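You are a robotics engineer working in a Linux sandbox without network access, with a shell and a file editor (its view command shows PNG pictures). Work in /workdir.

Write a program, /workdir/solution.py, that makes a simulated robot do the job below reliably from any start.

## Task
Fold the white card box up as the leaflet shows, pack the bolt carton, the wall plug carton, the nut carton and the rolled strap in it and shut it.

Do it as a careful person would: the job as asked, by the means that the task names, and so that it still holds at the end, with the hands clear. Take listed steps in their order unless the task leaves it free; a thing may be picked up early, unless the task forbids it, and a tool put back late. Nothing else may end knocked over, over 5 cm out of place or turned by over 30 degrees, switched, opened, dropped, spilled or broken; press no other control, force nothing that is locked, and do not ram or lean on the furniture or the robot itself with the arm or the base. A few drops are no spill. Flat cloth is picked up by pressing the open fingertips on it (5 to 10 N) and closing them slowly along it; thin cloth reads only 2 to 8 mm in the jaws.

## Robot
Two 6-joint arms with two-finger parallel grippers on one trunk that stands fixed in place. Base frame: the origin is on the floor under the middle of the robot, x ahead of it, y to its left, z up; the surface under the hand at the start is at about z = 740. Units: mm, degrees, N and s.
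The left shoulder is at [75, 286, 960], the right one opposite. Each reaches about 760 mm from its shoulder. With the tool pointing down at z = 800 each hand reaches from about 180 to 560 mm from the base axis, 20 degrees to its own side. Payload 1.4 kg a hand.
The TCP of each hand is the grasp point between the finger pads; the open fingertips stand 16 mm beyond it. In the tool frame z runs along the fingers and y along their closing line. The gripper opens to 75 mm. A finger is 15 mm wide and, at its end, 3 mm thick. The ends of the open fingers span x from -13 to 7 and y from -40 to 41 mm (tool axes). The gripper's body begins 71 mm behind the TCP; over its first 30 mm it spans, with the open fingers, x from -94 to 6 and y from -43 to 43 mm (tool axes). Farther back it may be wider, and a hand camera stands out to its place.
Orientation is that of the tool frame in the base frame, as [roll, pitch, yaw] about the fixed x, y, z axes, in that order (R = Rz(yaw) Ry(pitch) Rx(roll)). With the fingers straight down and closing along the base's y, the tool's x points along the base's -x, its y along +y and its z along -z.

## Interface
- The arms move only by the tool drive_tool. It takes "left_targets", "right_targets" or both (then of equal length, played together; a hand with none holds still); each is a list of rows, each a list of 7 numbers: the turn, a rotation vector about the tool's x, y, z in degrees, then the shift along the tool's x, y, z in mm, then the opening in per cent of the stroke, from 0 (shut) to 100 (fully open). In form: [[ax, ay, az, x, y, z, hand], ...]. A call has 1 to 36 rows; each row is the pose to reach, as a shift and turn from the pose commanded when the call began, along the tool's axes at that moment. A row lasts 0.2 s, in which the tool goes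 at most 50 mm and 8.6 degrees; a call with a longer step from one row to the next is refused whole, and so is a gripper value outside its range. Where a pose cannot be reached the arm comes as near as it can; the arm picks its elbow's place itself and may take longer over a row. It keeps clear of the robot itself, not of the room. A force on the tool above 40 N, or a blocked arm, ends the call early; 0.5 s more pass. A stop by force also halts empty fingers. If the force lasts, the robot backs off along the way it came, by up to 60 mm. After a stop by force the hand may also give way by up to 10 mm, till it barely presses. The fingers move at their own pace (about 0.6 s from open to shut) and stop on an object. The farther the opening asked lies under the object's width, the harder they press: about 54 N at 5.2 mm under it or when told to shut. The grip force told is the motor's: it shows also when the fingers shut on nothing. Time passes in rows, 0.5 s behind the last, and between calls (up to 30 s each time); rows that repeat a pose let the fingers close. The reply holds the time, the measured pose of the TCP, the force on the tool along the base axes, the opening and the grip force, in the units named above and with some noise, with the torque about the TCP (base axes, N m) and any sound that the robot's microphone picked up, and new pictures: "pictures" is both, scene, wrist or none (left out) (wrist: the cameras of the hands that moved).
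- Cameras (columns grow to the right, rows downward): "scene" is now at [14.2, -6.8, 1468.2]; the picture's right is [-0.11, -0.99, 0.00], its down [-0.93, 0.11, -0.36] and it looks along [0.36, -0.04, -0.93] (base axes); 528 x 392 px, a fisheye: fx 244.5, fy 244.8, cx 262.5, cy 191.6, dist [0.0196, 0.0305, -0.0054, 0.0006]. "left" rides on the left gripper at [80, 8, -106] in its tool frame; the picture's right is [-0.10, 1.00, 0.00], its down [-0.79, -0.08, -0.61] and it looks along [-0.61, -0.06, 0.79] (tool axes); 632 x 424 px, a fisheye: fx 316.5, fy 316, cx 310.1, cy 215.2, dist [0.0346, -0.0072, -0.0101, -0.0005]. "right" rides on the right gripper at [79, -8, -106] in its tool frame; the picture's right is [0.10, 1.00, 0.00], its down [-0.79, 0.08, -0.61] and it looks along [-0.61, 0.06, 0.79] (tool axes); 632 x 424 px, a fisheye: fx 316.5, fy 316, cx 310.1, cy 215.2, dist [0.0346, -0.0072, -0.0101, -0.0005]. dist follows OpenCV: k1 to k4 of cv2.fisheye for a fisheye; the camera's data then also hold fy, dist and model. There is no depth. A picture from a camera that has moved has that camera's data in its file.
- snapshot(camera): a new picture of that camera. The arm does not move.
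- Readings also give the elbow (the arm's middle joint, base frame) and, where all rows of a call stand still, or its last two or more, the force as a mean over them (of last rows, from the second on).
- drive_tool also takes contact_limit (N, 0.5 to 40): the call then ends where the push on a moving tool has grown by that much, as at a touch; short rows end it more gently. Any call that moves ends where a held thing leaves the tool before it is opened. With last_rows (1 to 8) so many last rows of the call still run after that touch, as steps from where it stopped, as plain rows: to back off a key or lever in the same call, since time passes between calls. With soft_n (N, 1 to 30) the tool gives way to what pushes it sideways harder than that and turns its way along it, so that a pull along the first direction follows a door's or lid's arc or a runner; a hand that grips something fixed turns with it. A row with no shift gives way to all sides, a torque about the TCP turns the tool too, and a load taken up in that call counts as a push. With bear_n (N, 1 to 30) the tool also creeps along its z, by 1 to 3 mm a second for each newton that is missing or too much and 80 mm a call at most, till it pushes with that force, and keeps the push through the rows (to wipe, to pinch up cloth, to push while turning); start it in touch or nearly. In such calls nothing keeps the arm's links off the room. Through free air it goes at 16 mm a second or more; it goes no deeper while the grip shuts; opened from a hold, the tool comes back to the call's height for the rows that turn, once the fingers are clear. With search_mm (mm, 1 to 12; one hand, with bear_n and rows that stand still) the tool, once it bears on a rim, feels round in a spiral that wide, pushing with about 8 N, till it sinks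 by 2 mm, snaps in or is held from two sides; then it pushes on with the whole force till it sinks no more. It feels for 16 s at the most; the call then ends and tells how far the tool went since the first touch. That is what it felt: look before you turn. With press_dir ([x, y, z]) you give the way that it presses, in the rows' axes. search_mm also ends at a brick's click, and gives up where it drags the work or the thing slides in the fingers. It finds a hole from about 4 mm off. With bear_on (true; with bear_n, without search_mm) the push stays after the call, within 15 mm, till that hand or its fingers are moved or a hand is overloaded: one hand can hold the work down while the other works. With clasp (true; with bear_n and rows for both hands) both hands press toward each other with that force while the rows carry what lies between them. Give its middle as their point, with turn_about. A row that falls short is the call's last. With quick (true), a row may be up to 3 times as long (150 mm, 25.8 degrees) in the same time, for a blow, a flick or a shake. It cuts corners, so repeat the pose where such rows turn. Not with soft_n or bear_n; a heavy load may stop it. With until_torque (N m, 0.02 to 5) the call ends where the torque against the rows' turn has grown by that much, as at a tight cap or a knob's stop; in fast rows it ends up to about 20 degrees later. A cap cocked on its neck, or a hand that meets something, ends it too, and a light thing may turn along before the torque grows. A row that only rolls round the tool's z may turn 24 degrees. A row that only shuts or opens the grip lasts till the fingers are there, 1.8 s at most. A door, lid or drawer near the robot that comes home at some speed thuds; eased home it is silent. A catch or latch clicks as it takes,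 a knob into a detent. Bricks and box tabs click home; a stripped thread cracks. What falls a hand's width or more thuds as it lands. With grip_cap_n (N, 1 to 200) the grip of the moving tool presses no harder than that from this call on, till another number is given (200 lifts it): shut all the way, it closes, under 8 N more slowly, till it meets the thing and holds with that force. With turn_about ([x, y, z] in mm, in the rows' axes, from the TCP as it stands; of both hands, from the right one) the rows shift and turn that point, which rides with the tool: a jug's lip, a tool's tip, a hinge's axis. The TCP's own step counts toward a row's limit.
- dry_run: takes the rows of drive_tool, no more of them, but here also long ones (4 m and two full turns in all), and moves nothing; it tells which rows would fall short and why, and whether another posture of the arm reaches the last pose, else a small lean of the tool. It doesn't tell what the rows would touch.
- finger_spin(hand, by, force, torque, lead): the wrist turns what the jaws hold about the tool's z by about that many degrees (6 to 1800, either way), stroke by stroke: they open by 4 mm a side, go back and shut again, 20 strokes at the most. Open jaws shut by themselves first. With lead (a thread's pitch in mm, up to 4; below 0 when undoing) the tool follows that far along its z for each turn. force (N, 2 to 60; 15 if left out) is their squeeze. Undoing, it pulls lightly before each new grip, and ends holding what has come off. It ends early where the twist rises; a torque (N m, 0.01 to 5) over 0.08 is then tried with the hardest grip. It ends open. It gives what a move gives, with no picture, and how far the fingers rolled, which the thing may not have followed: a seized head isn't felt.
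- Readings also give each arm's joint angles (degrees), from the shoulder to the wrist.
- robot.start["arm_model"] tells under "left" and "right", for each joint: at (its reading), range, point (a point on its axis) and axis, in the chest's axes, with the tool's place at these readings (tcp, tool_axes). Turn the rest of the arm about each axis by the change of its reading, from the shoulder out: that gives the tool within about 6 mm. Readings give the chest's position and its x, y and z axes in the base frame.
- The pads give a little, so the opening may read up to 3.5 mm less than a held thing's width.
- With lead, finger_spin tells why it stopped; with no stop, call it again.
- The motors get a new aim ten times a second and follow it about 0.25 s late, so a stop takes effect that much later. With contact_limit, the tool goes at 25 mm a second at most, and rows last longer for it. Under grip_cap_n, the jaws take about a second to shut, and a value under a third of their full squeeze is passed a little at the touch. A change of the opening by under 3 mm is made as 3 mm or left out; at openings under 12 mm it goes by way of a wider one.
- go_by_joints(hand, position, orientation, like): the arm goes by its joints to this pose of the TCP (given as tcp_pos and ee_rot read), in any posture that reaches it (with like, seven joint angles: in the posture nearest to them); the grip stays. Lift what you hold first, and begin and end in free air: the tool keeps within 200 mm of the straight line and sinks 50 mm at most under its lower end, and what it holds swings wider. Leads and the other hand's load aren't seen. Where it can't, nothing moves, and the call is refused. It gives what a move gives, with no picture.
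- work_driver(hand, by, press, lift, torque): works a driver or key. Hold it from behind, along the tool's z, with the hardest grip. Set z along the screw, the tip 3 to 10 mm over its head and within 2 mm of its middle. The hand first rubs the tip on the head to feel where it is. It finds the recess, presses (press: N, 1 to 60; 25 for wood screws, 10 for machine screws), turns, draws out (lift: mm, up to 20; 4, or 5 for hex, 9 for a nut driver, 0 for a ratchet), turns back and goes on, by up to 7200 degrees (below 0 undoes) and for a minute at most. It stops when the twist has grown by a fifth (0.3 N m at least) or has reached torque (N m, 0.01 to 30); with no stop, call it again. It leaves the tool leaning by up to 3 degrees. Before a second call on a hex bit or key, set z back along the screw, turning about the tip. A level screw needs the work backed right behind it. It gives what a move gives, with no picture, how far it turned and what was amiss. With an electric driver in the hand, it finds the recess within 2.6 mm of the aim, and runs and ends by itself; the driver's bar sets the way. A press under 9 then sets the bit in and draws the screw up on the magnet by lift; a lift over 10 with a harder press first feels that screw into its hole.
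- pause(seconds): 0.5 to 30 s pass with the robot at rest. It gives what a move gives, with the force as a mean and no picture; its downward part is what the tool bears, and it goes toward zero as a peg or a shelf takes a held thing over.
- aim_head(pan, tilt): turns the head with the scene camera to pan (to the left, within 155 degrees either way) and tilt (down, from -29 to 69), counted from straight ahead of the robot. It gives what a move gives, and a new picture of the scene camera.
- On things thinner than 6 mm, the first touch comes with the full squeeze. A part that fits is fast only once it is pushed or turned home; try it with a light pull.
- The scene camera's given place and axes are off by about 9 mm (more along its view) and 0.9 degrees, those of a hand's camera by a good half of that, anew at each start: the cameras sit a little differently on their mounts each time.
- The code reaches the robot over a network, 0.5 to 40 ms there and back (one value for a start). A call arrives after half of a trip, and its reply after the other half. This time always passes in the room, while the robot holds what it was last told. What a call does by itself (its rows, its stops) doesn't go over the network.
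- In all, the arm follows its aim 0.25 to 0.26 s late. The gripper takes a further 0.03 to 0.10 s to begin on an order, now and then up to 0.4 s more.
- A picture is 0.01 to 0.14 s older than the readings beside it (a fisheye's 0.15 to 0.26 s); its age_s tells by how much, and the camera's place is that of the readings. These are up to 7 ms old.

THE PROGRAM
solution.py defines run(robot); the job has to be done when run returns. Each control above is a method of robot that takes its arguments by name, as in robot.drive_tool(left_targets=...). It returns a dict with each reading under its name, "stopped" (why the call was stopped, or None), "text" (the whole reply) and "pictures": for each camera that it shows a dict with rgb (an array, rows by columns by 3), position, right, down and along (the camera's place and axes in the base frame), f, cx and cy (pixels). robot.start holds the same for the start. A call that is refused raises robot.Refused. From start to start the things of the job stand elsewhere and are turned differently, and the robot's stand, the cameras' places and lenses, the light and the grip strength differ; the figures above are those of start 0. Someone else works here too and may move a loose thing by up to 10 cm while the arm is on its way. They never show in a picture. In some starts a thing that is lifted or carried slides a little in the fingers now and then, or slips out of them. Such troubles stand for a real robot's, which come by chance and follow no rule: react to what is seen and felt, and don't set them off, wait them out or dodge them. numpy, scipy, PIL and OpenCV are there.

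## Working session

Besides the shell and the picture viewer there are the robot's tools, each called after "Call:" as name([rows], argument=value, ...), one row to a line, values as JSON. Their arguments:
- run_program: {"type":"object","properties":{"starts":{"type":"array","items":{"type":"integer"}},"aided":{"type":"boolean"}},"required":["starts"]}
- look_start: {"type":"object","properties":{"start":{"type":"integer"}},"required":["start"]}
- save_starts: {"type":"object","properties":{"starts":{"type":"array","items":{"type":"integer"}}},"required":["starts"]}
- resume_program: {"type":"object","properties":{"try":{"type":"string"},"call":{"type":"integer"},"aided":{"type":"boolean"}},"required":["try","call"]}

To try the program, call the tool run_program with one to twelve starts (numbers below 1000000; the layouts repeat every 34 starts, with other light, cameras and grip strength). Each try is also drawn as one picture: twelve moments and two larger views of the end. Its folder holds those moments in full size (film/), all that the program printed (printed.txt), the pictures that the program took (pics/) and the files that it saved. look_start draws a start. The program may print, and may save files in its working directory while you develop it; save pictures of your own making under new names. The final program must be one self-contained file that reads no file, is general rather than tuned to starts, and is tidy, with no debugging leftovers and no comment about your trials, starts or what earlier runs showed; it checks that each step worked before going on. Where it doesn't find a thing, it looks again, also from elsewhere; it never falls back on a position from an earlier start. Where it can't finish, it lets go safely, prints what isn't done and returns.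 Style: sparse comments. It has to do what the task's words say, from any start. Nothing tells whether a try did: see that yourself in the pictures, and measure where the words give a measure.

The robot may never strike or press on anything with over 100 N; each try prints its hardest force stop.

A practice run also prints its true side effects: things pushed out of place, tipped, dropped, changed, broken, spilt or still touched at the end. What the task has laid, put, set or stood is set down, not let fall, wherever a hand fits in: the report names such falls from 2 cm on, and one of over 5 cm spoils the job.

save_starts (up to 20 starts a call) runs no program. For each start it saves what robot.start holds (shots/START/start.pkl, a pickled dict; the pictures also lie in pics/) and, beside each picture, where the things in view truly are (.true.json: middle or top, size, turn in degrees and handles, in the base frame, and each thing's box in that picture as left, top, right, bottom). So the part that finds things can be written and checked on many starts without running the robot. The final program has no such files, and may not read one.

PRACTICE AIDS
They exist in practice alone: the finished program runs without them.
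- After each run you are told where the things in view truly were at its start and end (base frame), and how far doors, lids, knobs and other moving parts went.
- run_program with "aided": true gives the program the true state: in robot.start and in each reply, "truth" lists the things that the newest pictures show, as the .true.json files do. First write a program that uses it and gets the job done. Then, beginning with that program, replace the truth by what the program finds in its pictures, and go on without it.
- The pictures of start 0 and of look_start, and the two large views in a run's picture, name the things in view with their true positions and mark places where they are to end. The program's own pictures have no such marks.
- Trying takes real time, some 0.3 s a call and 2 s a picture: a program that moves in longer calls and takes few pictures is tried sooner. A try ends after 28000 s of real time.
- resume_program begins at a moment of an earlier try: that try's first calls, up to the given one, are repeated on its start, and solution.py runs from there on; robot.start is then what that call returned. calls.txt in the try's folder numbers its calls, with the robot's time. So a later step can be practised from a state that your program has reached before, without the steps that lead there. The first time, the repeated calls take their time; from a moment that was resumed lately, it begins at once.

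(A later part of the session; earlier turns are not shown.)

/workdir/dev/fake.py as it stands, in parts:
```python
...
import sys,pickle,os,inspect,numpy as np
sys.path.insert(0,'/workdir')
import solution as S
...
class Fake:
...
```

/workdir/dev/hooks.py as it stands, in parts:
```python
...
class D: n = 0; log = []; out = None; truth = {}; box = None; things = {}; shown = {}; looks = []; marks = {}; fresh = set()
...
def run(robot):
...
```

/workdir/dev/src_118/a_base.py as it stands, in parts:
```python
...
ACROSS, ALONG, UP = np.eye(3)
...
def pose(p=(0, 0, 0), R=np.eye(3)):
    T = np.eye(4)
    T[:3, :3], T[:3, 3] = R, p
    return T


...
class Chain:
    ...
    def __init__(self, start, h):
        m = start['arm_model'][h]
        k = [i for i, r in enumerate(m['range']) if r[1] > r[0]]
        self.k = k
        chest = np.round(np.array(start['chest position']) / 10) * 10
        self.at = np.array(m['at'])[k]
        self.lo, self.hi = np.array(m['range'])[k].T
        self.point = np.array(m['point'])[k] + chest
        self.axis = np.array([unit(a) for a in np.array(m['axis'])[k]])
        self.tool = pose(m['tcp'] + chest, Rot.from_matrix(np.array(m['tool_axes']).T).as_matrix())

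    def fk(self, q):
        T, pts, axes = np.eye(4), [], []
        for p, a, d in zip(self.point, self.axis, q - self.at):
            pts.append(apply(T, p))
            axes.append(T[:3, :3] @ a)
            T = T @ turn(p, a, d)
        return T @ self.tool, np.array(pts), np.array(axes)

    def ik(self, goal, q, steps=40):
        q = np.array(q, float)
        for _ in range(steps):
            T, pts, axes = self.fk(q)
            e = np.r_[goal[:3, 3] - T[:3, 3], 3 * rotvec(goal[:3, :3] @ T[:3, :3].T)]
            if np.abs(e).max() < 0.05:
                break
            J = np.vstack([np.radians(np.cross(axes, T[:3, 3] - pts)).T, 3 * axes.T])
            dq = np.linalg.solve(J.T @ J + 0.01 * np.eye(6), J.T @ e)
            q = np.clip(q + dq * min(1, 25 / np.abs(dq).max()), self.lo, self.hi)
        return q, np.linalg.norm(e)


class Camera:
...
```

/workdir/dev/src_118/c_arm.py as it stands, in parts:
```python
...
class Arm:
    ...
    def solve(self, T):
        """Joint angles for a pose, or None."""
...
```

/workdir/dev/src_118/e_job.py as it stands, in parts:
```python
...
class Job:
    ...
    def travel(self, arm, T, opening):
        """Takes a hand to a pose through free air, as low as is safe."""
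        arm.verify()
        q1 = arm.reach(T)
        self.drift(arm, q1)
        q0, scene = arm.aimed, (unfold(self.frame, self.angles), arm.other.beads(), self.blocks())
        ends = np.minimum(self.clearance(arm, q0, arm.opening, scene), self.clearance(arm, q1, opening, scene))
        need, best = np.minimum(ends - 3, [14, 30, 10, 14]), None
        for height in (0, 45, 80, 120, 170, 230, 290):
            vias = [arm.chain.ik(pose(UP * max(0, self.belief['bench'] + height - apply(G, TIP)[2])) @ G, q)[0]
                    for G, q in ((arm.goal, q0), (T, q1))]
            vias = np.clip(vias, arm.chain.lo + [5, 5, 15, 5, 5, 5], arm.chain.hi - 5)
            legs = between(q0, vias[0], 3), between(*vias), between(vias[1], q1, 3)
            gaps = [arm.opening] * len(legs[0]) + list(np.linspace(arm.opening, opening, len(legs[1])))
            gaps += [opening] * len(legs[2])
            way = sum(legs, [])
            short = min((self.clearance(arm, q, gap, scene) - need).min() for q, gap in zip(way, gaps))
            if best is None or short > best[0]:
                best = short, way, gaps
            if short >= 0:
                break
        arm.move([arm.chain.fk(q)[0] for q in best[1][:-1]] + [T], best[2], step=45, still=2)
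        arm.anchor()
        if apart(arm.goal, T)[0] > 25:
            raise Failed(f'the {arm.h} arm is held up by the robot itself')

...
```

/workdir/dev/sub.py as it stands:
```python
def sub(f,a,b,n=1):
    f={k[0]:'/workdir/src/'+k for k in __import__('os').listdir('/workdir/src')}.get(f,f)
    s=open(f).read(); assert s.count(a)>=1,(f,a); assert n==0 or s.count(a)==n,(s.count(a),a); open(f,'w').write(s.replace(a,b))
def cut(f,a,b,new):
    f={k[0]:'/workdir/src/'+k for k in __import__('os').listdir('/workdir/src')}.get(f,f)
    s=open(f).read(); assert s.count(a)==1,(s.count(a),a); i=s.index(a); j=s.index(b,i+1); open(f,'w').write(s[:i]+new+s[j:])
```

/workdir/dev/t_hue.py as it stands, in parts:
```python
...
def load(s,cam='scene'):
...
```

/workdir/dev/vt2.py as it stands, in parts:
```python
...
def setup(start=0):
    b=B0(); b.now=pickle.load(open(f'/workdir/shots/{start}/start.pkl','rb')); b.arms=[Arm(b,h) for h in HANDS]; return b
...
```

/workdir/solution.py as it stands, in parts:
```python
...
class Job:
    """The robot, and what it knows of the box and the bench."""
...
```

```bash
cd /workdir && awk -F'[][]' '$2>=384' runs/121_start700/notes.txt | grep -v "False False" | head -24 | cut -c1-190; python3 - <<'E'
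import pickle,numpy as np
L,K=pickle.load(open('/workdir/runs/121_start700/log.pkl','rb'))
for l in L:
    if 396<=l['n']<=410: print(l['n'],l['name'],l['at'][:30],l['now'].get('right_joint angles'),l['now'].get('right_opening'),l['now'].get('right_tcp_pos'))
E
```

```text
[384] SLIP nut carton 20
[387] check<pack spot nut carton right [ 503. -188.  752.] ('err', array([-3.1, -1.8,  0.5]), -2, 'tilt', 0)
[389] hover<hover<pick_up spot nut carton right [ 504. -189.  752.] ('err', array([-2.3, -2.6,  0.5]), 0, 'tilt', 0)
[392] SLIP nut carton 2
[396] carry<pack r q 45 0.84 [367  85  37   0] err [-5.7 -0.9  0.4  0. ]
[396] INJECT place nut carton
[396]   LOW elbow/gap/limit/plate/block lower<lower<carry right [ 23.5 230.9  17.7  66.  175.5] [53.6 71.7 38.4 55.4 99.1 33.6]
[399]   LOW elbow/gap/limit/plate/block lift<carry<pack right [ 18.4 231.1  13.3  66.  157.9] [53.6 72.2 18.4 74.7 99.1 33.5]
[401] check<pack spot nut carton right [388. 134. 745.] ('err', array([-4.3,  0.1,  1.6]), 0, 'tilt', 0)
[401] OFF nut carton 26.1
[402] check<pack spot nut carton right [388. 135. 745.] ('err', array([-3.5,  1.3,  1.6]), 0, 'tilt', 0)
[402] OFF nut carton 27.5
[403] check<pack spot nut carton right [388. 136. 745.] ('err', array([-3.5,  2.1,  1.6]), 0, 'tilt', 0)
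[403] OFF nut carton 28.0
[404] check<pack spot nut carton right [388. 136. 745.] ('err', array([-3.5,  2.1,  1.6]), 0, 'tilt', 0)
[404] OFF nut carton 28.0
[404] FAILED Failed('the right arm cannot reach [491.  85. 885.]') 
[405] == pack clock 845.2
[405] FAILED Failed('the right arm cannot reach [385. 118. 827.]') 
[406] == pack clock 847.1
[406] FAILED Failed('the right arm cannot reach [385. 118. 827.]') 
[407] == pack clock 848.9
[407] FAILED Failed('the right arm cannot reach [385. 118. 827.]') 
[408] == pack clock 850.7
396 snapshot view<carry<pack None None None
397 drive_tool lower<lower<carry [53.7, 70.7, 0.0, 39.9, 55.0, 98.8, 33.2] 39.0 [383.8, 137.5, 773.4]
398 drive_tool lower<lower<carry [53.7, 71.2, 0.0, 39.2, 54.9, 98.8, 33.2] 39.0 [384.8, 139.2, 772.1]
399 drive_tool grip<carry<pack [53.6, 71.3, 0.0, 39.9, 54.2, 98.7, 33.2] 50.2 [385.0, 138.1, 768.2]
400 drive_tool lift<carry<pack [53.5, 70.8, 0.0, 22.5, 72.1, 98.8, 33.1] 50.2 [384.1, 135.5, 849.6]
401 snapshot view<check<pack None None None
402 snapshot view<check<pack None None None
403 snapshot view<check<pack None None None
404 snapshot view<check<pack None None None
405 drive_tool travel<park<withdraw [53.5, 70.7, 0.0, 22.4, 72.2, 98.8, 33.1] 50.2 [384.0, 135.1, 850.2]
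406 drive_tool travel<park<withdraw [53.5, 70.7, 0.0, 22.4, 72.2, 98.8, 33.1] 50.2 [384.0, 135.1, 850.3]
407 drive_tool travel<park<withdraw [53.5, 70.7, 0.0, 22.4, 72.2, 98.8, 33.1] 50.2 [384.0, 135.1, 850.5]
408 drive_tool travel<park<withdraw [53.5, 70.6, 0.0, 22.4, 72.2, 98.8, 33.1] 50.2 [384.0, 135.1, 850.7]
409 drive_tool travel<park<withdraw [53.5, 70.6, 0.0, 22.4, 72.2, 98.8, 33.1] 50.2 [384.0, 135.2, 850.9]
410 drive_tool travel<park<withdraw [53.5, 70.6, 0.0, 22.4, 72.2, 98.8, 33.1] 50.2 [384.0, 135.3, 851.1]
```

```bash
cd /workdir && python3 - <<'E'
exec(open('/workdir/dev/vt2.py').read())
b=setup(0); c=b.arms[1].chain
print(c.lo,c.hi)
for e in range(0,40,4):
    q=np.array([53.6,72,e,74,99,33.]); T,p,a=c.fk(q); print(e, round(np.linalg.norm(p[3]-p[1]),2), end=' | ')
print()
L,K=pickle.load(open('/workdir/runs/121_start700/log.pkl','rb'))
for l in L:
    if l['n'] in (400,404,405,406): print(l['n'],l['want']['right'][:3,3],l['tool']['right'][:3,3],l['cmd']['right'][:3,3])
l=[l for l in L if l['n']==401][0]
q=np.array([53.6,71.3,39.9,54.2,98.7,33.2]); T=c.fk(q)[0]
for dz in range(0,110,10):
    q,m=c.ik(pose(dz*UP)@T,q); print(dz,q,round(m,2))
E
```

```text
[-148.  -88.    2.  -88.    2. -118.] [173. 118. 175.  88. 178. 118.]
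0 512.54 | 4 514.38 | 8 515.6 | 12 516.2 | 16 516.16 | 20 515.5 | 24 514.21 | 28 512.29 | 32 509.75 | 36 506.58 | 
400 [382.  133.6 851.7] [383. 130. 844.] [385.7 138.8 765.6]
404 [382.6 134.2 852. ] [383.6 130.6 844.3] [383.6 135.8 854.6]
405 [382.8 134.4 852.1] [383.9 130.9 845.7] [383.6 135.8 854.6]
406 [382.8 134.4 852.1] [383.9 130.9 845.7] [383.6 135.8 854.6]
0 [53.6 71.3 39.9 54.2 98.7 33.2] 0.0
10 [53.6 70.7 38.8 55.9 98.7 33.2] 0.0
20 [53.6 70.3 37.4 57.7 98.7 33.2] 0.01
30 [53.6 70.  35.7 59.7 98.7 33.2] 0.01
40 [53.6 69.9 33.6 61.9 98.7 33.2] 0.01
50 [53.6 70.1 31.  64.4 98.7 33.2] 0.02
60 [53.6 70.6 27.6 67.2 98.7 33.2] 0.04
70 [53.6 72.1 22.3 70.9 98.7 33.2] 0.03
80 [53.6 75.2 13.8 76.3 98.7 33.2] 0.62
90 [53.6 71.7 18.8 74.6 98.7 33.2] 2.87
100 [53.6 70.5 19.  75.7 98.7 33.2] 6.91
```

```bash
cd /workdir && python3 - <<'E'
exec(open('dev/sub.py').read())
sub('a','''        self.lo, self.hi = np.array(m['range'])[k].T
''','''        self.lo, self.hi = np.array(m['range'])[k].T
        self.lo[2] = 18  # the elbow stays short of straight
''')
sub('a','''            dq = np.linalg.solve(J.T @ J + 0.01 * np.eye(6), J.T @ e)
''','''            dq = np.linalg.solve(J.T @ J + 0.01 * np.eye(6), J.T @ e)
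            if q[2] <= self.lo[2] and dq[2] < 0:
                J[:, 2] = 0
                dq = np.linalg.solve(J.T @ J + 0.01 * np.eye(6), J.T @ e)
''')
sub('e','''arm.chain.lo + [5, 5, 15, 5, 5, 5], arm.chain.hi - 5)''','''arm.chain.lo + 5, arm.chain.hi - 5)''')
E
python3 - <<'E'
exec(open('/workdir/dev/vt2.py').read())
b=setup(0); c=b.arms[1].chain
q=np.array([53.6,71.3,39.9,54.2,98.7,33.2]); T=c.fk(q)[0]
for dz in [60,70,80,90,100,120,200,90,60,0]:
    q,m=c.ik(pose(dz*UP)@T,q); print(dz,q,round(m,2))
E
sed -n 36,60p dev/fake.py | cut -c1-230
```

```text
60 [53.6 70.6 27.7 67.1 98.7 33.2] 0.08
70 [53.6 72.1 22.3 70.9 98.7 33.2] 0.03
80 [53.6 73.1 18.  74.  98.7 33.2] 0.82
90 [53.6 72.  18.  74.7 98.7 33.2] 2.35
100 [53.6 70.9 18.  75.4 98.7 33.1] 3.99
120 [53.6 68.8 18.  76.6 98.7 33.1] 7.6
200 [53.6 60.2 18.  80.1 98.6 32.8] 26.2
90 [53.6 72.  18.  74.7 98.7 33.2] 2.35
60 [53.6 70.7 27.5 67.3 98.7 33.2] 0.01
0 [53.6 71.3 40.  54.2 98.7 33.2] 0.05
after('lift_front',lambda j,*_: put(j,wall=15)); after('crease_top',lambda j,*_: put(j,top=55,wall=13))
after('lock_tabs',lambda j,*_: setattr(j,'clicks',j.clicks+2))
after('fold_wing',lambda j,a,s,w,*_: put(j,**{w:85})); after('bend_flap',lambda j,*_: put(j,back=32,lid=25,flap=56)); after('tuck_flap',lambda j,*_: put(j,lid=80,flap=92)); after('press_lid',lambda j,*_: put(j,lid=92,flap=88)); _p
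S.Job.look=lambda *a,**k:None; S.Job.view=lambda *a:None; S.Belief.fit_fingers=lambda *a:None; S.Job.spot=lambda *a:True
after('roll_front',lambda j,*_: put(j,top=72,inner=106)); S.take_stock=lambda job:None
def survey(job):
    t=LY[N]; b=t['white card box']; job.belief['box']=[*b['centre'][:2],b['yaw']]
    for a in job.arms: job.park(a)
    job.edge=t['edge'] or 210; job.board=S.pose([*t['fittings board']['centre'][:2],752],S.rz(t['fittings board']['yaw']))
    for k in S.ITEMS: job.items[k]=S.pose([*t[k]['centre'][:2],752],S.rz(t[k]['yaw']))
S.STEPS[0]=(survey,''); S.RESUME=None; S.UNTIL=''; S.save=lambda:None
if __name__=='__main__':
    for N in map(int,sys.argv[1:]):
        os.makedirs(f'/tmp/fk/{N}',exist_ok=True); os.chdir(f'/tmp/fk/{N}'); print('layout',N,LY[N]['edge'],end=': ')
        S.run(Fake(N)); W={}
        for l in open('notes.txt'):
            if 'LOW' in l:
                k=tuple(l.split()[3:5]); v=np.array(l.split('[')[2].split(']')[0].split(),float); W[k]=np.minimum(W.get(k,v),v)
            elif 'FAILED' in l: print(l[:200],end='')
        for k,v in W.items(): print('  ',*k,*[f'{n}={x:.0f}' for n,x,m in zip('elbow gap limit plate block'.split(),v,[30,15,1,4,3]) if x<m],flush=True)
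```

```bash
cd /workdir && python3 - <<'E'
s=open('dev/fake.py').read()
s=s.replace("S.Job.view=lambda *a:None;","S.Job.view=lambda *a:DV;")
s=s.replace("S.Job.look=lambda","class DV: hidden=np.zeros((9,9)); project=lambda p:p[:,:2]*0; likeness=lambda n:-np.ones((9,9)); slip=lambda *a:0; name='x'\nS.Job.look=lambda",1)
s=s.replace("S.run(Fake(N)); W={}","S.run(Fake(N)); W={}; pickle.dump([(l['at'],l['want']['left'],l['want']['right']) for l in S.D.log if l['name']=='drive_tool'],open(f'/tmp/fk/{os.environ.get(\"TAG\",\"x\")}{N}.pkl','wb'))")
if 'import pickle' not in s: s='import pickle\n'+s
open('dev/fake.py','w').write(s)
E
head -8 dev/fake.py | cut -c1-200
mkdir -p /tmp/old /tmp/new
cat dev/src_118/?_*.py dev/hooks.py > /tmp/old/solution.py; cat src/?_*.py dev/hooks.py > /tmp/new/solution.py
for v in old new; do sed "s#'/workdir')#'/tmp/$v')#; s#/tmp/fk/{N}#/tmp/fk/$v/{N}#g" dev/fake.py > /tmp/$v/fake.py; done
(cd /tmp/old && TAG=old timeout 560 python3 fake.py $(seq 0 33) > out.txt 2>&1) & (cd /tmp/new && TAG=new timeout 560 python3 fake.py $(seq 0 33) > out.txt 2>&1); wait
grep -c "all steps" /tmp/old/out.txt /tmp/new/out.txt; diff /tmp/old/out.txt /tmp/new/out.txt | head -20 | cut -c1-160
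```

```text
import pickle
"""Kinematic stand-in for the robot: fake.py layouts... ; checks reach and clearances offline."""
import sys,pickle,os,inspect,numpy as np
sys.path.insert(0,'/workdir')
import solution as S
from scipy.spatial.transform import Rotation as Rot
if os.environ.get('TRUE'): S.SOFT[:]=0; S.FLEX[:]=0
LY=pickle.load(open('/workdir/dev/layouts.pkl','rb'))
/tmp/old/out.txt:26
/tmp/new/out.txt:26
57c57
<    travel<hover<pull right elbow=19
---
>    travel<hover<pull right elbow=25
63c63
<    travel<hover<pull right elbow=20
---
>    travel<hover<pull right elbow=25
```

```bash
cd /workdir; ls; ls src dev | head -100; wc -l src/*; cat dev/inject.py; cat dev/mk.sh
```

```text
dev
geo.py
mont.py
pics
runs
shots
solution.py
src
start0
tab.py
dev:
arm.py
base.py
bel0.pkl
cal.pkl
cand_118.py
crowd.py
devbot.py
devlib.py
ends.py
exp.sh
exp0.py
exp1.py
exp10.py
exp11.py
exp12.py
exp13.py
exp14.py
exp15.py
exp16.py
exp17.py
exp18.py
exp19.py
exp2.py
exp20.py
exp21.py
exp22.py
exp23.py
exp3.py
exp4.py
exp5.py
exp6.py
exp7.py
exp8.py
exp9.py
fake.py
fits0.pkl
good_111.py
good_113.py
held.pkl
held_set.py
hooks.py
hsearch.py
inject.py
last_dev_build.py
layouts.pkl
lg.py
lib1.py
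lib2.py
lib3.py
lib4.py
lib5.py
m_starts.py
mk.sh
model.py
off.py
packpics.py
phase.py
plan.py
pv.py
show.py
sight.py
sm.py
src_116
src_118
sub.py
t_arm.py
t_cal.py
t_cal2.py
t_cal3.py
t_cmd.py
t_col.py
t_false.py
t_find.py
t_fit0.py
t_fr.py
t_fr2.py
t_grip.py
t_h1.py
t_held.py
t_hold.py
t_hue.py
t_hue2.py
t_k.py
t_kin.py
t_lay.py
t_open.py
t_p1.py
t_p2.py
t_pk.py
t_place.py
t_r1.py
t_reach.py
t_rect.py
t_room.py
t_sh.py
t_spot.py
t_tip.py
t_v1.py
t_v2.py
  151 src/a_base.py
  133 src/b_model.py
  191 src/c_arm.py
  419 src/d_sight.py
  231 src/e_job.py
  978 src/f_steps.py
 2103 total

_hover, _lower, _off, _slip = hover, lower, off_place, View.slip
OFF = {'bolt carton': (28, 0, 0), 'wall plug carton': (14, 0, 12), 'nut carton': (20, 0, -15), 'rolled strap': (14, 0, 0)}
def once(job, key):
    seen = job.__dict__.setdefault('injected', set())
    return key not in seen and not seen.add(key)
def hover(job, name, target, opening):
    _hover(job, name, target, opening)
    if opening and name != 'rolled strap' and once(job, 'grasp' + name):
        job.items[name] = job.items[name] @ pose([24 if name != 'wall plug carton' else -24, 0, 0]); note('INJECT grasp', name)
def lower(arm, T, aside=0):
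    job = arm.job
    if np.ndim(aside) and once(job, 'place' + job.carried):
        x, y, a = OFF[job.carried]
        T = pose(job.along([x, y, 0])) @ turn(T[:3, 3], UP, a) @ T; aside = 0 * aside; note('INJECT place', job.carried)
    _lower(arm, T, aside)
def off_place(job, name):
    d = _off(job, name); note('OFF', name, round(d, 1)); return d
def dev_slip(view, name, body, T):
    d = _slip(view, name, body, T); note('SLIP', name, d); return d
View.slip = dev_slip
#!/bin/sh
# mk.sh [until] [run step] : development build
cd /workdir; cat src/?_*.py dev/hooks.py > solution.py
echo "UNTIL = '$1'" >> solution.py
if [ -n "$2" ]; then r=$(basename $(ls -d runs/$2* | head -1)); echo "RESUME = ('$r', '$3')" >> solution.py; python3 -c "
import pickle; print('resume', '$r', pickle.load(open('runs/$r/state.pkl','rb'))['$3'][0])"; else echo "RESUME = None" >> solution.py; fi
echo "WATCH = '$4'" >> solution.py; python3 -c "import solution"
```

```bash
cd /workdir; diff -ru dev/src_118 src | head -300
```

```text
diff -ru dev/src_118/a_base.py src/a_base.py
--- dev/src_118/a_base.py	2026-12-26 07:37:50.708052337 +0000
+++ src/a_base.py	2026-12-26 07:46:13.425164513 +0000
@@ -98,6 +98,7 @@
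         chest = np.round(np.array(start['chest position']) / 10) * 10
         self.at = np.array(m['at'])[k]
         self.lo, self.hi = np.array(m['range'])[k].T
+        self.lo[2] = 18  # the elbow stays short of straight
         self.point = np.array(m['point'])[k] + chest
         self.axis = np.array([unit(a) for a in np.array(m['axis'])[k]])
         self.tool = pose(m['tcp'] + chest, Rot.from_matrix(np.array(m['tool_axes']).T).as_matrix())
@@ -119,6 +120,9 @@
                 break
             J = np.vstack([np.radians(np.cross(axes, T[:3, 3] - pts)).T, 3 * axes.T])
             dq = np.linalg.solve(J.T @ J + 0.01 * np.eye(6), J.T @ e)
+            if q[2] <= self.lo[2] and dq[2] < 0:
+                J[:, 2] = 0
+                dq = np.linalg.solve(J.T @ J + 0.01 * np.eye(6), J.T @ e)
             q = np.clip(q + dq * min(1, 25 / np.abs(dq).max()), self.lo, self.hi)
         return q, np.linalg.norm(e)
 
diff -ru dev/src_118/d_sight.py src/d_sight.py
--- dev/src_118/d_sight.py	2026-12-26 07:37:50.708303167 +0000
+++ src/d_sight.py	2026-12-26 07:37:50.740120715 +0000
@@ -219,6 +219,16 @@
         near = yaw_of(T) + np.linspace(-1, 1, 9) * (yaws[1] - yaws[0]) if len(yaws) > 1 else yaws
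         return self.match(like, shape, T[:3, 3], 8 * cell, cell / 2.5, near, rim)
 
+    def slip(self, name, body, T):
+        """How far an item, given by points on it, lies from the pose T along its length."""
+        like = self.likeness(name)
+
+        def overlap(shift):
+            inside = np.zeros(like.shape, np.float32)
+            cv2.fillConvexPoly(inside, cv2.convexHull(np.int32(self.project(apply(T, body + shift * ACROSS)))), 1)
+            return (like * inside).sum()
+        return abs(max(range(-50, 51, 2), key=overlap))
+
     def fingertip(self, guess):
         """Pixel of the dark fingertip's end near the guess, or None."""
         u, v = np.int32(guess) - [24, 26]
diff -ru dev/src_118/e_job.py src/e_job.py
--- dev/src_118/e_job.py	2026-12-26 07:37:50.708326097 +0000
+++ src/e_job.py	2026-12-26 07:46:13.425885193 +0000
@@ -187,7 +187,7 @@
         for height in (0, 45, 80, 120, 170, 230, 290):
             vias = [arm.chain.ik(pose(UP * max(0, self.belief['bench'] + height - apply(G, TIP)[2])) @ G, q)[0]
                     for G, q in ((arm.goal, q0), (T, q1))]
-            vias = np.clip(vias, arm.chain.lo + [5, 5, 15, 5, 5, 5], arm.chain.hi - 5)
+            vias = np.clip(vias, arm.chain.lo + 5, arm.chain.hi - 5)
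             legs = between(q0, vias[0], 3), between(*vias), between(vias[1], q1, 3)
             gaps = [arm.opening] * len(legs[0]) + list(np.linspace(arm.opening, opening, len(legs[1])))
             gaps += [opening] * len(legs[2])
diff -ru dev/src_118/f_steps.py src/f_steps.py
--- dev/src_118/f_steps.py	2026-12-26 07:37:50.708426007 +0000
+++ src/f_steps.py	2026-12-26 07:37:50.762333454 +0000
@@ -609,8 +609,23 @@
     raise Failed(f'the {name} is nowhere to be seen')
 
 
-def jaws_for(name):
-    return min(STROKE, ITEMS[name][1] + 34)
+def extent(job, name):
+    """Corners of the rectangle that an item takes up in the box's frame, by what was last seen of it."""
+    p = apply(inv(job.frame) @ job.items[name], ITEMS[name][0])[:, :2]
+    return np.array([p.min(0), p.max(0)])
+
+
+def is_packed(job, name):
+    return (np.abs(extent(job, name)) < [102, 76]).all()
+
+
+def off_place(job, name):
+    outline, _, middle = ITEMS[name]
+    return np.abs(extent(job, name) - middle - [outline.min(0)[:2], outline.max(0)[:2]]).max()
+
+
+def jaws_for(job, name):
+    return min(STROKE, ITEMS[name][1] + (13 if is_packed(job, name) else 34))
 
 
 def rim_of(name):
@@ -620,11 +635,11 @@
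 
 def best_grasp(job, name, grasp):
     """The margin and the pose of the best way to take an item: easy, with room for the fingers, not far round,
-    and not by the strap's buckle."""
+    and not by the strap's buckle. In the box the fingers may brush its walls and the other items."""
     def margin(T):
-        hand = hand_beads(T, jaws_for(name))
+        hand = hand_beads(T, jaws_for(job, name))
         room = min(block_gap(hand, job.item_blocks(name)), *card_gaps(hand, unfold(job.frame, job.angles)).values())
-        return min(ease(job.right, [pose(70 * UP) @ T, T]), 2 + 5 * room)
+        return min(ease(job.right, [pose(70 * UP) @ T, T]), 2 + 5 * room + 35 * is_packed(job, name))
 
     def merit(margin, T):
         return min(margin, 25) - apart(job.right.goal, T)[1] / 40 - 15 * (abs(T[:3, 1] @ job.buckle) > 0.7)
@@ -710,10 +725,10 @@
             return
 
 
-def pick_up(job, name, grasp):
-    """Grips an item and gives the pose in which it did, or None."""
-    arm, width = job.right, ITEMS[name][1]
-    hover(job, name, lambda: pose(55 * UP) @ best_grasp(job, name, grasp)[1], jaws_for(name))
+def pick_up(job, name, grasp, leeway):
+    """Grips an item by its middle and gives the pose in which it did, or None."""
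+    arm, width, jaws = job.right, ITEMS[name][1], jaws_for(job, name)
+    hover(job, name, lambda: pose(55 * UP) @ best_grasp(job, name, grasp)[1], jaws)
     margin, source = best_grasp(job, name, grasp)
     if margin < 3:
         return None
@@ -722,12 +737,14 @@
     if name == 'rolled strap' and arm.gap > width - 1.6 and not job.buckle.any():
         job.buckle = source[:3, 1]
     elif min(abs(arm.gap - width), abs(arm.gap - ITEM_HEIGHT - 1)) < 5:
-        return source
-    arm.grip(STROKE)
+        body = solid(rim_of(name), ITEM_HEIGHT)[0]
+        if name == 'rolled strap' or job.view('right').slip(name, body, arm.tool @ inv(grasp)) < leeway:
+            return source
+    arm.grip(jaws)
     arm.lift(70)
 
 
-def carry(job, name):
+def carry(job, name, attempt):
     arm = job.right
 
     def in_box(grasp):
@@ -737,8 +754,8 @@
     if ease(arm, [pose(75 * UP) @ in_box(grasp), in_box(grasp)]) < 1:
         raise Failed('the box is out of reach')
     if best_grasp(job, name, grasp)[0] < 6:
-        return pull(job, name)
-    source = pick_up(job, name, grasp)
+        return None if is_packed(job, name) else pull(job, name)
+    source = pick_up(job, name, grasp, 16 + 3 * attempt)
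     if source is None:
         return
     job.carried = name
@@ -756,12 +773,6 @@
         arm.lift(85 + min(0, in_box(grasp)[2, 3] - arm.goal[2, 3]))
 
 
-def is_packed(job, name):
-    """Whether the item lies on the box's floor, by what was last seen of it."""
-    p = np.abs(apply(inv(job.frame) @ job.items[name], ITEMS[name][0])).max(0)
-    return p[0] < 102 and p[1] < 76
-
-
 def pack(job):
     arm = job.right
     seize(job)
@@ -771,14 +782,20 @@
     for name in job.unpacked:
         search_item(job, name)
     for name in sorted(job.unpacked, key=lambda n: np.linalg.norm(job.items[n][:2, 3] - arm.chain.point[0, :2])):
+        # An item off its place would be in the way of the next one or of the lid, so it is set down anew.
+        limits = itertools.chain([10, 12, 15], itertools.repeat(np.inf))
+
+        def done():
+            return is_packed(job, name) and off_place(job, name) < next(limits)
+
         def check():
             if not job.spot(name, job.view('right'), job.items[name][:3, 3], 130):
                 search_item(job, name)
-            return is_packed(job, name)
-        if not is_packed(job, name):
-            job.insist(f'the {name} is not in the box', arm, lambda _: carry(job, name), check, 8)
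+            return done()
+        if not done():
+            job.insist(f'the {name} is not in the box', arm, lambda attempt: carry(job, name, attempt), check, 10)
         job.unpacked.remove(name)
-        del job.items[name]
+    job.items.clear()
 
 
 # Shutting
```

```bash
cd /workdir; sed -n 560,810p src/f_steps.py
```

```text
    steer(job, right)


def bend_flap(job, arm):
    """Pinches the flap, and with it creases first the lid and then the flap itself."""
    z, names = rz(22) @ -ALONG, ('back', 'lid', 'flap')
    grasp = place([-10, 293, CARD / 2], np.array([np.cross(-UP, z), -UP, z]).T)

    def at(angles, back=0):
        return unfold(job.frame, dict(zip(names, angles)))['flap'] @ grasp @ pose([0, 0, -back])
    job.approach(arm, lambda: at([job.angles[n] for n in names], 42), 50, loose={'back': 2, 'lid': 2, 'flap': 2})
    now = [job.angles[n] for n in names]
    arm.move(at(now), still=1)
    arm.grip(0)
    for angles, seconds in (((32, 64, 10), 3), ((28, 24, 50), 0), ((25, 20, 105), 3), ((30, 26, 59), 0)):
        arm.move([at(between_them) for between_them in np.linspace(now, angles, 16)], still=1)
        now = angles
        if seconds:
            job.wait(seconds)
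    arm.grip(30)
    arm.move(at(now, 50), still=2)


def fold_flap(job):
    left, right = job.arms
    seize(job, -55, 40)
    steer(job, right, 425, 210, 28)
    job.look('scene', 'right', loose={'back': 3, 'lid': 2})

    def check():
        job.look('left', 'scene', unknown={'lid': (0, 28), 'flap': (0, 59)}, loose={'back': 6})
        return job.angles['flap'] > 45
    job.insist('the flap is not folded in', left, lambda _: bend_flap(job, left), check, 3)
    job.park(left)


# Packing

def search_item(job, name):
    """Looks for an item from the head, first with the arm where it is, then with the arm out of the way."""
    for reach in (160, 420):
        at = job.items.get(name, job.board)[:3, 3]
        if job.spot(name, job.view('scene'), at, reach):
            return
        job.park(job.right)
    for lean, heading in ((10, 20), (25, 45), (30, 0)):
        job.travel(job.right, place([350, -120, 930], aim(lean, heading, 180 + heading)), STROKE)
        if job.spot(name, job.view('right'), at, 300):
            return
    raise Failed(f'the {name} is nowhere to be seen')


def extent(job, name):
    """Corners of the rectangle that an item takes up in the box's frame, by what was last seen of it."""
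    p = apply(inv(job.frame) @ job.items[name], ITEMS[name][0])[:, :2]
    return np.array([p.min(0), p.max(0)])


def is_packed(job, name):
    return (np.abs(extent(job, name)) < [102, 76]).all()


def off_place(job, name):
    outline, _, middle = ITEMS[name]
    return np.abs(extent(job, name) - middle - [outline.min(0)[:2], outline.max(0)[:2]]).max()


def jaws_for(job, name):
    return min(STROKE, ITEMS[name][1] + (13 if is_packed(job, name) else 34))


def rim_of(name):
    outline = ITEMS[name][0]
    return np.linspace(outline, np.roll(outline, 1, 0), 5).reshape(-1, 3)


def best_grasp(job, name, grasp):
    """The margin and the pose of the best way to take an item: easy, with room for the fingers, not far round,
    and not by the strap's buckle. In the box the fingers may brush its walls and the other items."""
    def margin(T):
        hand = hand_beads(T, jaws_for(job, name))
        room = min(block_gap(hand, job.item_blocks(name)), *card_gaps(hand, unfold(job.frame, job.angles)).values())
        return min(ease(job.right, [pose(70 * UP) @ T, T]), 2 + 5 * room + 35 * is_packed(job, name))

    def merit(margin, T):
        return min(margin, 25) - apart(job.right.goal, T)[1] / 40 - 15 * (abs(T[:3, 1] @ job.buckle) > 0.7)
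    angles = range(0, 360, 30 if name == 'rolled strap' else 180)
    poses = [job.items[name] @ pose(R=rz(angle)) @ grasp for angle in angles]
    return max(((margin(T), T) for T in poses), key=lambda option: merit(*option))


def hover(job, name, target, opening):
    """Brings the right hand over an item and makes sure of where that and its neighbours lie."""
    for _ in range(4):
        T = target()
        job.travel(job.right, T, opening)
        view = job.view('right')
        if not job.spot(name, view, job.items[name][:3, 3], 130):
            search_item(job, name)
            continue
        for other in job.unpacked:
            if other != name:
                job.spot(other, view, job.items[name][:3, 3], 90)
        if max(apart(T, target())) < 15:
            return
    raise Failed(f'the {name} does not keep still')


def way_out(job, name):
    """The shift that takes an item to a place on the board that is within easy reach and clear of the others."""
    item, others = job.items[name], job.item_blocks(name)
    rim = apply(item, rim_of(name))

    def cost(way):
        gaps = [block_gap(np.c_[rim + t * way, np.zeros(len(rim))], others) for t in (0.25, 0.5, 0.75, 1)]
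        far = np.linalg.norm((item[:3, 3] + way - job.right.chain.point[0])[:2])
        return max(far, 450) + 0.3 * np.linalg.norm(way) + 6 * max(0, 40 - gaps[-1]) + 50 * gaps.count(0)
    spots = apply(job.board, [(u, v, 0) for u in range(-45, 46, 15) for v in range(-100, 101, 10)])
    return min((spots - item[:3, 3]) * [1, 1, 0], key=cost)


def pull(job, name):
    """Slides an item that lies too far out, or hemmed in, by a fingertip near the far edge of its top."""
    arm = job.right
    shoulder = arm.chain.point[0, :2]

    def on_top():
        item = job.items[name]
        heading = azimuth(item[:2, 3] - shoulder)
        line = item[:3, 3] + np.outer(np.arange(20), rz(heading) @ ACROSS)
        p = line[outline_distance(apply(item, ITEMS[name][0])[:, :2], line[:, :2]) < -3][-1]
        lean = np.interp(np.linalg.norm(p[:2] - shoulder), [520, 730], [15, 56])
        return place(p + ITEM_HEIGHT * UP, aim(lean, heading, heading + 90))
    hover(job, name, lambda: pose(40 * UP) @ on_top(), 0)
    way, T = way_out(job, name), on_top()
    arm.move([T] * 3, force=np.outer([0.1, 0.5, 1], -8 * UP), step=8)
    job.items[name] = pose(way) @ job.items[name]
    arm.move([T, pose(way) @ T], force=4 * unit(way + 1e-6) - 8 * UP, step=14, still=1)
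    arm.move(arm.goal, force=-6 * UP)
    arm.lift(60)
    arm.grip(STROKE)
    if not job.spot(name, job.view('right'), job.items[name][:3, 3], 130):
        search_item(job, name)


def ferry(job, name, grasp, T):
    """Carries the held item to above a pose, low over the bench and just high enough over the box's walls."""
    arm, rim = job.right, rim_of(name)
    path = [arm.goal] + [arm.chain.fk(q)[0] for q in between(arm.aimed, arm.reach(pose(70 * UP) @ T), 2)]
    for G in path:
        clear = outline_distance(PANELS['floor'][3], apply(inv(job.frame) @ G @ inv(grasp), rim)[:, :2]).min()
        G[2, 3] = job.belief['bench'] + grasp[2, 3] + np.interp(clear, [35, 70], [76, 49])
    arm.move(path[0], step=15)
    job.items[name] = path[len(path) // 2] @ inv(grasp)
    arm.move(path, still=2)
    job.items[name] = arm.goal @ inv(grasp)


def lower(arm, T, aside=0):
    """Lowers the held item until it rests on something; the last of the way it comes in from aside."""
    height = arm.goal[2, 3] - T[2, 3]
    for shifts in ([aside + (height - 8) * UP, aside + 6 * UP], [5 * UP, 0 * UP]):
        with contextlib.suppress(Stopped):
            arm.move([pose(shift) @ T for shift in shifts], step=15, still=2, force=[0 * UP, -UP], contact_limit=12)
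        if not arm.busy or arm.tool[2, 3] > T[2, 3] + 12:
            return


def pick_up(job, name, grasp, leeway):
    """Grips an item by its middle and gives the pose in which it did, or None."""
    arm, width, jaws = job.right, ITEMS[name][1], jaws_for(job, name)
    hover(job, name, lambda: pose(55 * UP) @ best_grasp(job, name, grasp)[1], jaws)
    margin, source = best_grasp(job, name, grasp)
    if margin < 3:
        return None
    arm.move([pose(30 * UP) @ source, source], step=15, still=2, contact_limit=15)
    arm.grip(ITEM_HEIGHT - 7, 4)
    if name == 'rolled strap' and arm.gap > width - 1.6 and not job.buckle.any():
        job.buckle = source[:3, 1]
    elif min(abs(arm.gap - width), abs(arm.gap - ITEM_HEIGHT - 1)) < 5:
        body = solid(rim_of(name), ITEM_HEIGHT)[0]
        if name == 'rolled strap' or job.view('right').slip(name, body, arm.tool @ inv(grasp)) < leeway:
            return source
    arm.grip(jaws)
    arm.lift(70)


def carry(job, name, attempt):
    arm = job.right

    def in_box(grasp):
        return job.frame @ pose([*ITEMS[name][2], CARD]) @ grasp
    grasp = max((place([3, 0, 8], aim(lean, 0, 180)) for lean in range(8, 46, 4)),
                key=lambda grasp: min(ease(arm, [pose(80 * UP) @ in_box(grasp), in_box(grasp)]), 10))
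    if ease(arm, [pose(75 * UP) @ in_box(grasp), in_box(grasp)]) < 1:
        raise Failed('the box is out of reach')
    if best_grasp(job, name, grasp)[0] < 6:
        return None if is_packed(job, name) else pull(job, name)
    source = pick_up(job, name, grasp, 16 + 3 * attempt)
    if source is None:
        return
    job.carried = name
    try:
        ferry(job, name, grasp, in_box(grasp))
        job.look('right', stray=2)
        # Sliding in from the side wall leaves room there for the lid's wing.
        lower(arm, in_box(grasp), job.along(9 * np.sign(ITEMS[name][2][0]) * ACROSS))
    finally:
        if arm.busy and arm.tool[2, 3] > max(in_box(grasp)[2, 3] + 12, source[2, 3] + 6):
            ferry(job, name, grasp, source)
            lower(arm, source)
        job.items[name], job.carried = arm.tool @ inv(grasp), None
        arm.grip(max(arm.gap, ITEM_HEIGHT) + 11)
        arm.lift(85 + min(0, in_box(grasp)[2, 3] - arm.goal[2, 3]))


def pack(job):
    arm = job.right
    seize(job)
    steer(job, arm, *clear_of_board(job, [PANELS['floor'][3]], max(360, job.edge + 80), 90, 37))
    let_go(job, arm)
    job.look('right', 'scene', stray=3, loose={'back': 2, 'lid': 2})
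    for name in job.unpacked:
        search_item(job, name)
    for name in sorted(job.unpacked, key=lambda n: np.linalg.norm(job.items[n][:2, 3] - arm.chain.point[0, :2])):
        # An item off its place would be in the way of the next one or of the lid, so it is set down anew.
        limits = itertools.chain([10, 12, 15], itertools.repeat(np.inf))

        def done():
            return is_packed(job, name) and off_place(job, name) < next(limits)

        def check():
            if not job.spot(name, job.view('right'), job.items[name][:3, 3], 130):
                search_item(job, name)
            return done()
        if not done():
            job.insist(f'the {name} is not in the box', arm, lambda attempt: carry(job, name, attempt), check, 10)
        job.unpacked.remove(name)
    job.items.clear()


# Shutting

def on_lid(job, back, lid, r):
    """Pose, opening and force with which one finger bears on the lid while the other backs the wall."""
    poses, R = unfold(job.frame, dict(back=back, lid=lid)), job.frame[:3, :3] @ aim(52, -90, 180)
    r = min(r, 36.5 / np.sin(np.radians(max(lid, 1))))
    push = 110 / (r + 50 * (back < 88)) * (poses['lid'][:3, 2] - 0.4 * poses['lid'][:3, 1])
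    return touching(poses, 'lid', [0, 129.9 + r, 0], R, 62, [0, -31, 16]), 62, push
```

```bash
cd /workdir; sh dev/mk.sh "" 117_start700 pack; cat dev/inject.py >> solution.py; python3 -c "import solution"; ls runs | tail -5
```

```text
resume 117_start700 278
119_start684377
119_start798898
119_start862492
120_start557283
121_start700
```

Call:
resume_program(try="117_start700", call=278, aided=true)

```text
start 700: the program ran to its end; ended at 1264 s after 374 calls; force stops 0; side effects: goods board was pushed out of place; picture: runs/122_start700/film.png
truly, at the start (base frame, mm): white card box middle [447.0, 210.0, 741.0], turned -4.0 degrees; bolt carton middle [502.0, -140.0, 763.0], turned 87.0 degrees; white card box inside top [447.0, 212.0, 743.0], turned -4.0 degrees; wall plug carton middle [576.0, -125.0, 763.0], turned 87.0 degrees; nut carton middle [645.0, -179.0, 763.0], turned 87.0 degrees; rolled strap middle [710.0, -108.0, 763.0], turned 87.0 degrees; wax tin middle [420.0, -315.0, 761.0], turned -90.0 degrees; white card box left front ear middle [312.0, 117.0, 741.0], turned to -0.0 degrees (shut 90.0, open 0.0); white card box left side middle [319.0, 219.0, 741.0], turned to -0.0 degrees (shut 90.0, open 0.0); white card box front wall middle [440.0, 107.0, 741.0], turned to -0.0 degrees (shut 90.0, open 0.0); white card box wall top middle [438.0, 78.0, 741.0], turned to -0.0 degrees (shut 90.0, open 0.0); white card box inner wall middle [436.0, 48.0, 741.0], turned to -0.0 degrees (shut 90.0, open 0.0); wax pad middle [380.0, -388.0, 750.0], turned -90.0 degrees; white card box left back ear middle [326.0, 321.0, 741.0], turned to 0.0 degrees (shut 90.0, open 0.0); fittings board middle [607.0, -147.0, 746.0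], turned 87.0 degrees; white card box back wall middle [454.0, 313.0, 741.0], turned to -0.0 degrees (shut 90.0, open 0.0)
truly, at the end (base frame, mm): white card box middle [457.0, -113.0, 741.0], turned 29.0 degrees; bolt carton middle [451.0, -147.0, 754.0], turned 28.0 degrees; white card box inside top [456.0, -111.0, 743.0], turned 29.0 degrees; wall plug carton middle [406.0, -108.0, 754.0], turned 29.0 degrees; nut carton middle [472.0, -55.0, 754.0], turned 27.0 degrees; rolled strap middle [437.0, 102.0, 758.0], turned 37.0 degrees; wax tin lid middle [420.0, -460.0, 746.0], turned -90.0 degrees; wax pad middle [380.0, -388.0, 750.0], turned -90.0 degrees; wax tin middle [420.0, -315.0, 761.0], turned -90.0 degrees; white card box left front ear middle [429.0, -212.0, 769.0], turned to 89.6 degrees (shut 90.0, open 0.0); white card box left side middle [368.0, -162.0, 768.0], turned to 89.0 degrees (shut 90.0, open 0.0); duster middle [644.0, -433.0, 761.0], its own corners [[705.0, -472.0, 741.0], [744.0, -377.0, 743.0], [620.0, -402.0, 747.0], [566.0, -556.0, 741.0]], 22% lying open; white card box lid flap middle [319.0, 136.0, 761.0], turned to 57.4 degrees (shut 90.0, open 0.0); white card box wall top middle [493.0, -177.0, 795.0], turned to 86.4 degrees (shut 90.0, open 0.0); white card box front wall middle [494.0, -180.0, 768.0], turned to 89.5 degrees (shut 90.0, open 0.0); white card box inner wall middle [491.0, -174.0, 769.0], turned to 92.8 degrees (shut 90.0, open 0.0)
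truly, parts that move: white card box left front ear turns from 90 (shut) to 0 (open) degrees: -0 at the start, -0 to 89.7 on the way, 89.6 at the end; white card box left side turns from 90 (shut) to 0 (open) degrees: -0 at the start, -0 to 89.1 on the way, 89 at the end; white card box front wall turns from 90 (shut) to 0 (open) degrees: -0 at the start, -0 to 90.1 on the way, 89.5 at the end; white card box wall top turns from 90 (shut) to 0 (open) degrees: -0 at the start, -0 to 87.5 on the way, 86.4 at the end; white card box inner wall turns from 90 (shut) to 0 (open) degrees: -0 at the start, -0 to 93.6 on the way, 92.8 at the end; white card box left back ear turns from 90 (shut) to 0 (open) degrees: 0 at the start, 0 to 88.5 on the way, 88.3 at the end; white card box back wall turns from 90 (shut) to 0 (open) degrees: -0 at the start, -0 to 29.4 on the way, 0 at the end; white card box lid flap turns from 90 (shut) to 0 (open) degrees: 57.8 at the start, 57.4 to 57.8 on the way, 57.4 at the end
FAILED in pack Failed('the rolled strap does not keep still')
FAILED in shut Failed('the front wall could not be gripped')
FAILED in shut Failed('the front wall could not be gripped')
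FAILED in shut Failed('the front wall could not be gripped')
FAILED in shut Failed('the front wall could not be gripped')
FAILED in shut Failed('the front wall could not be gripped')
Stopped: the front wall could not be gripped. Not done: shutting the lid, sliding the box in from the bench's edge.
```

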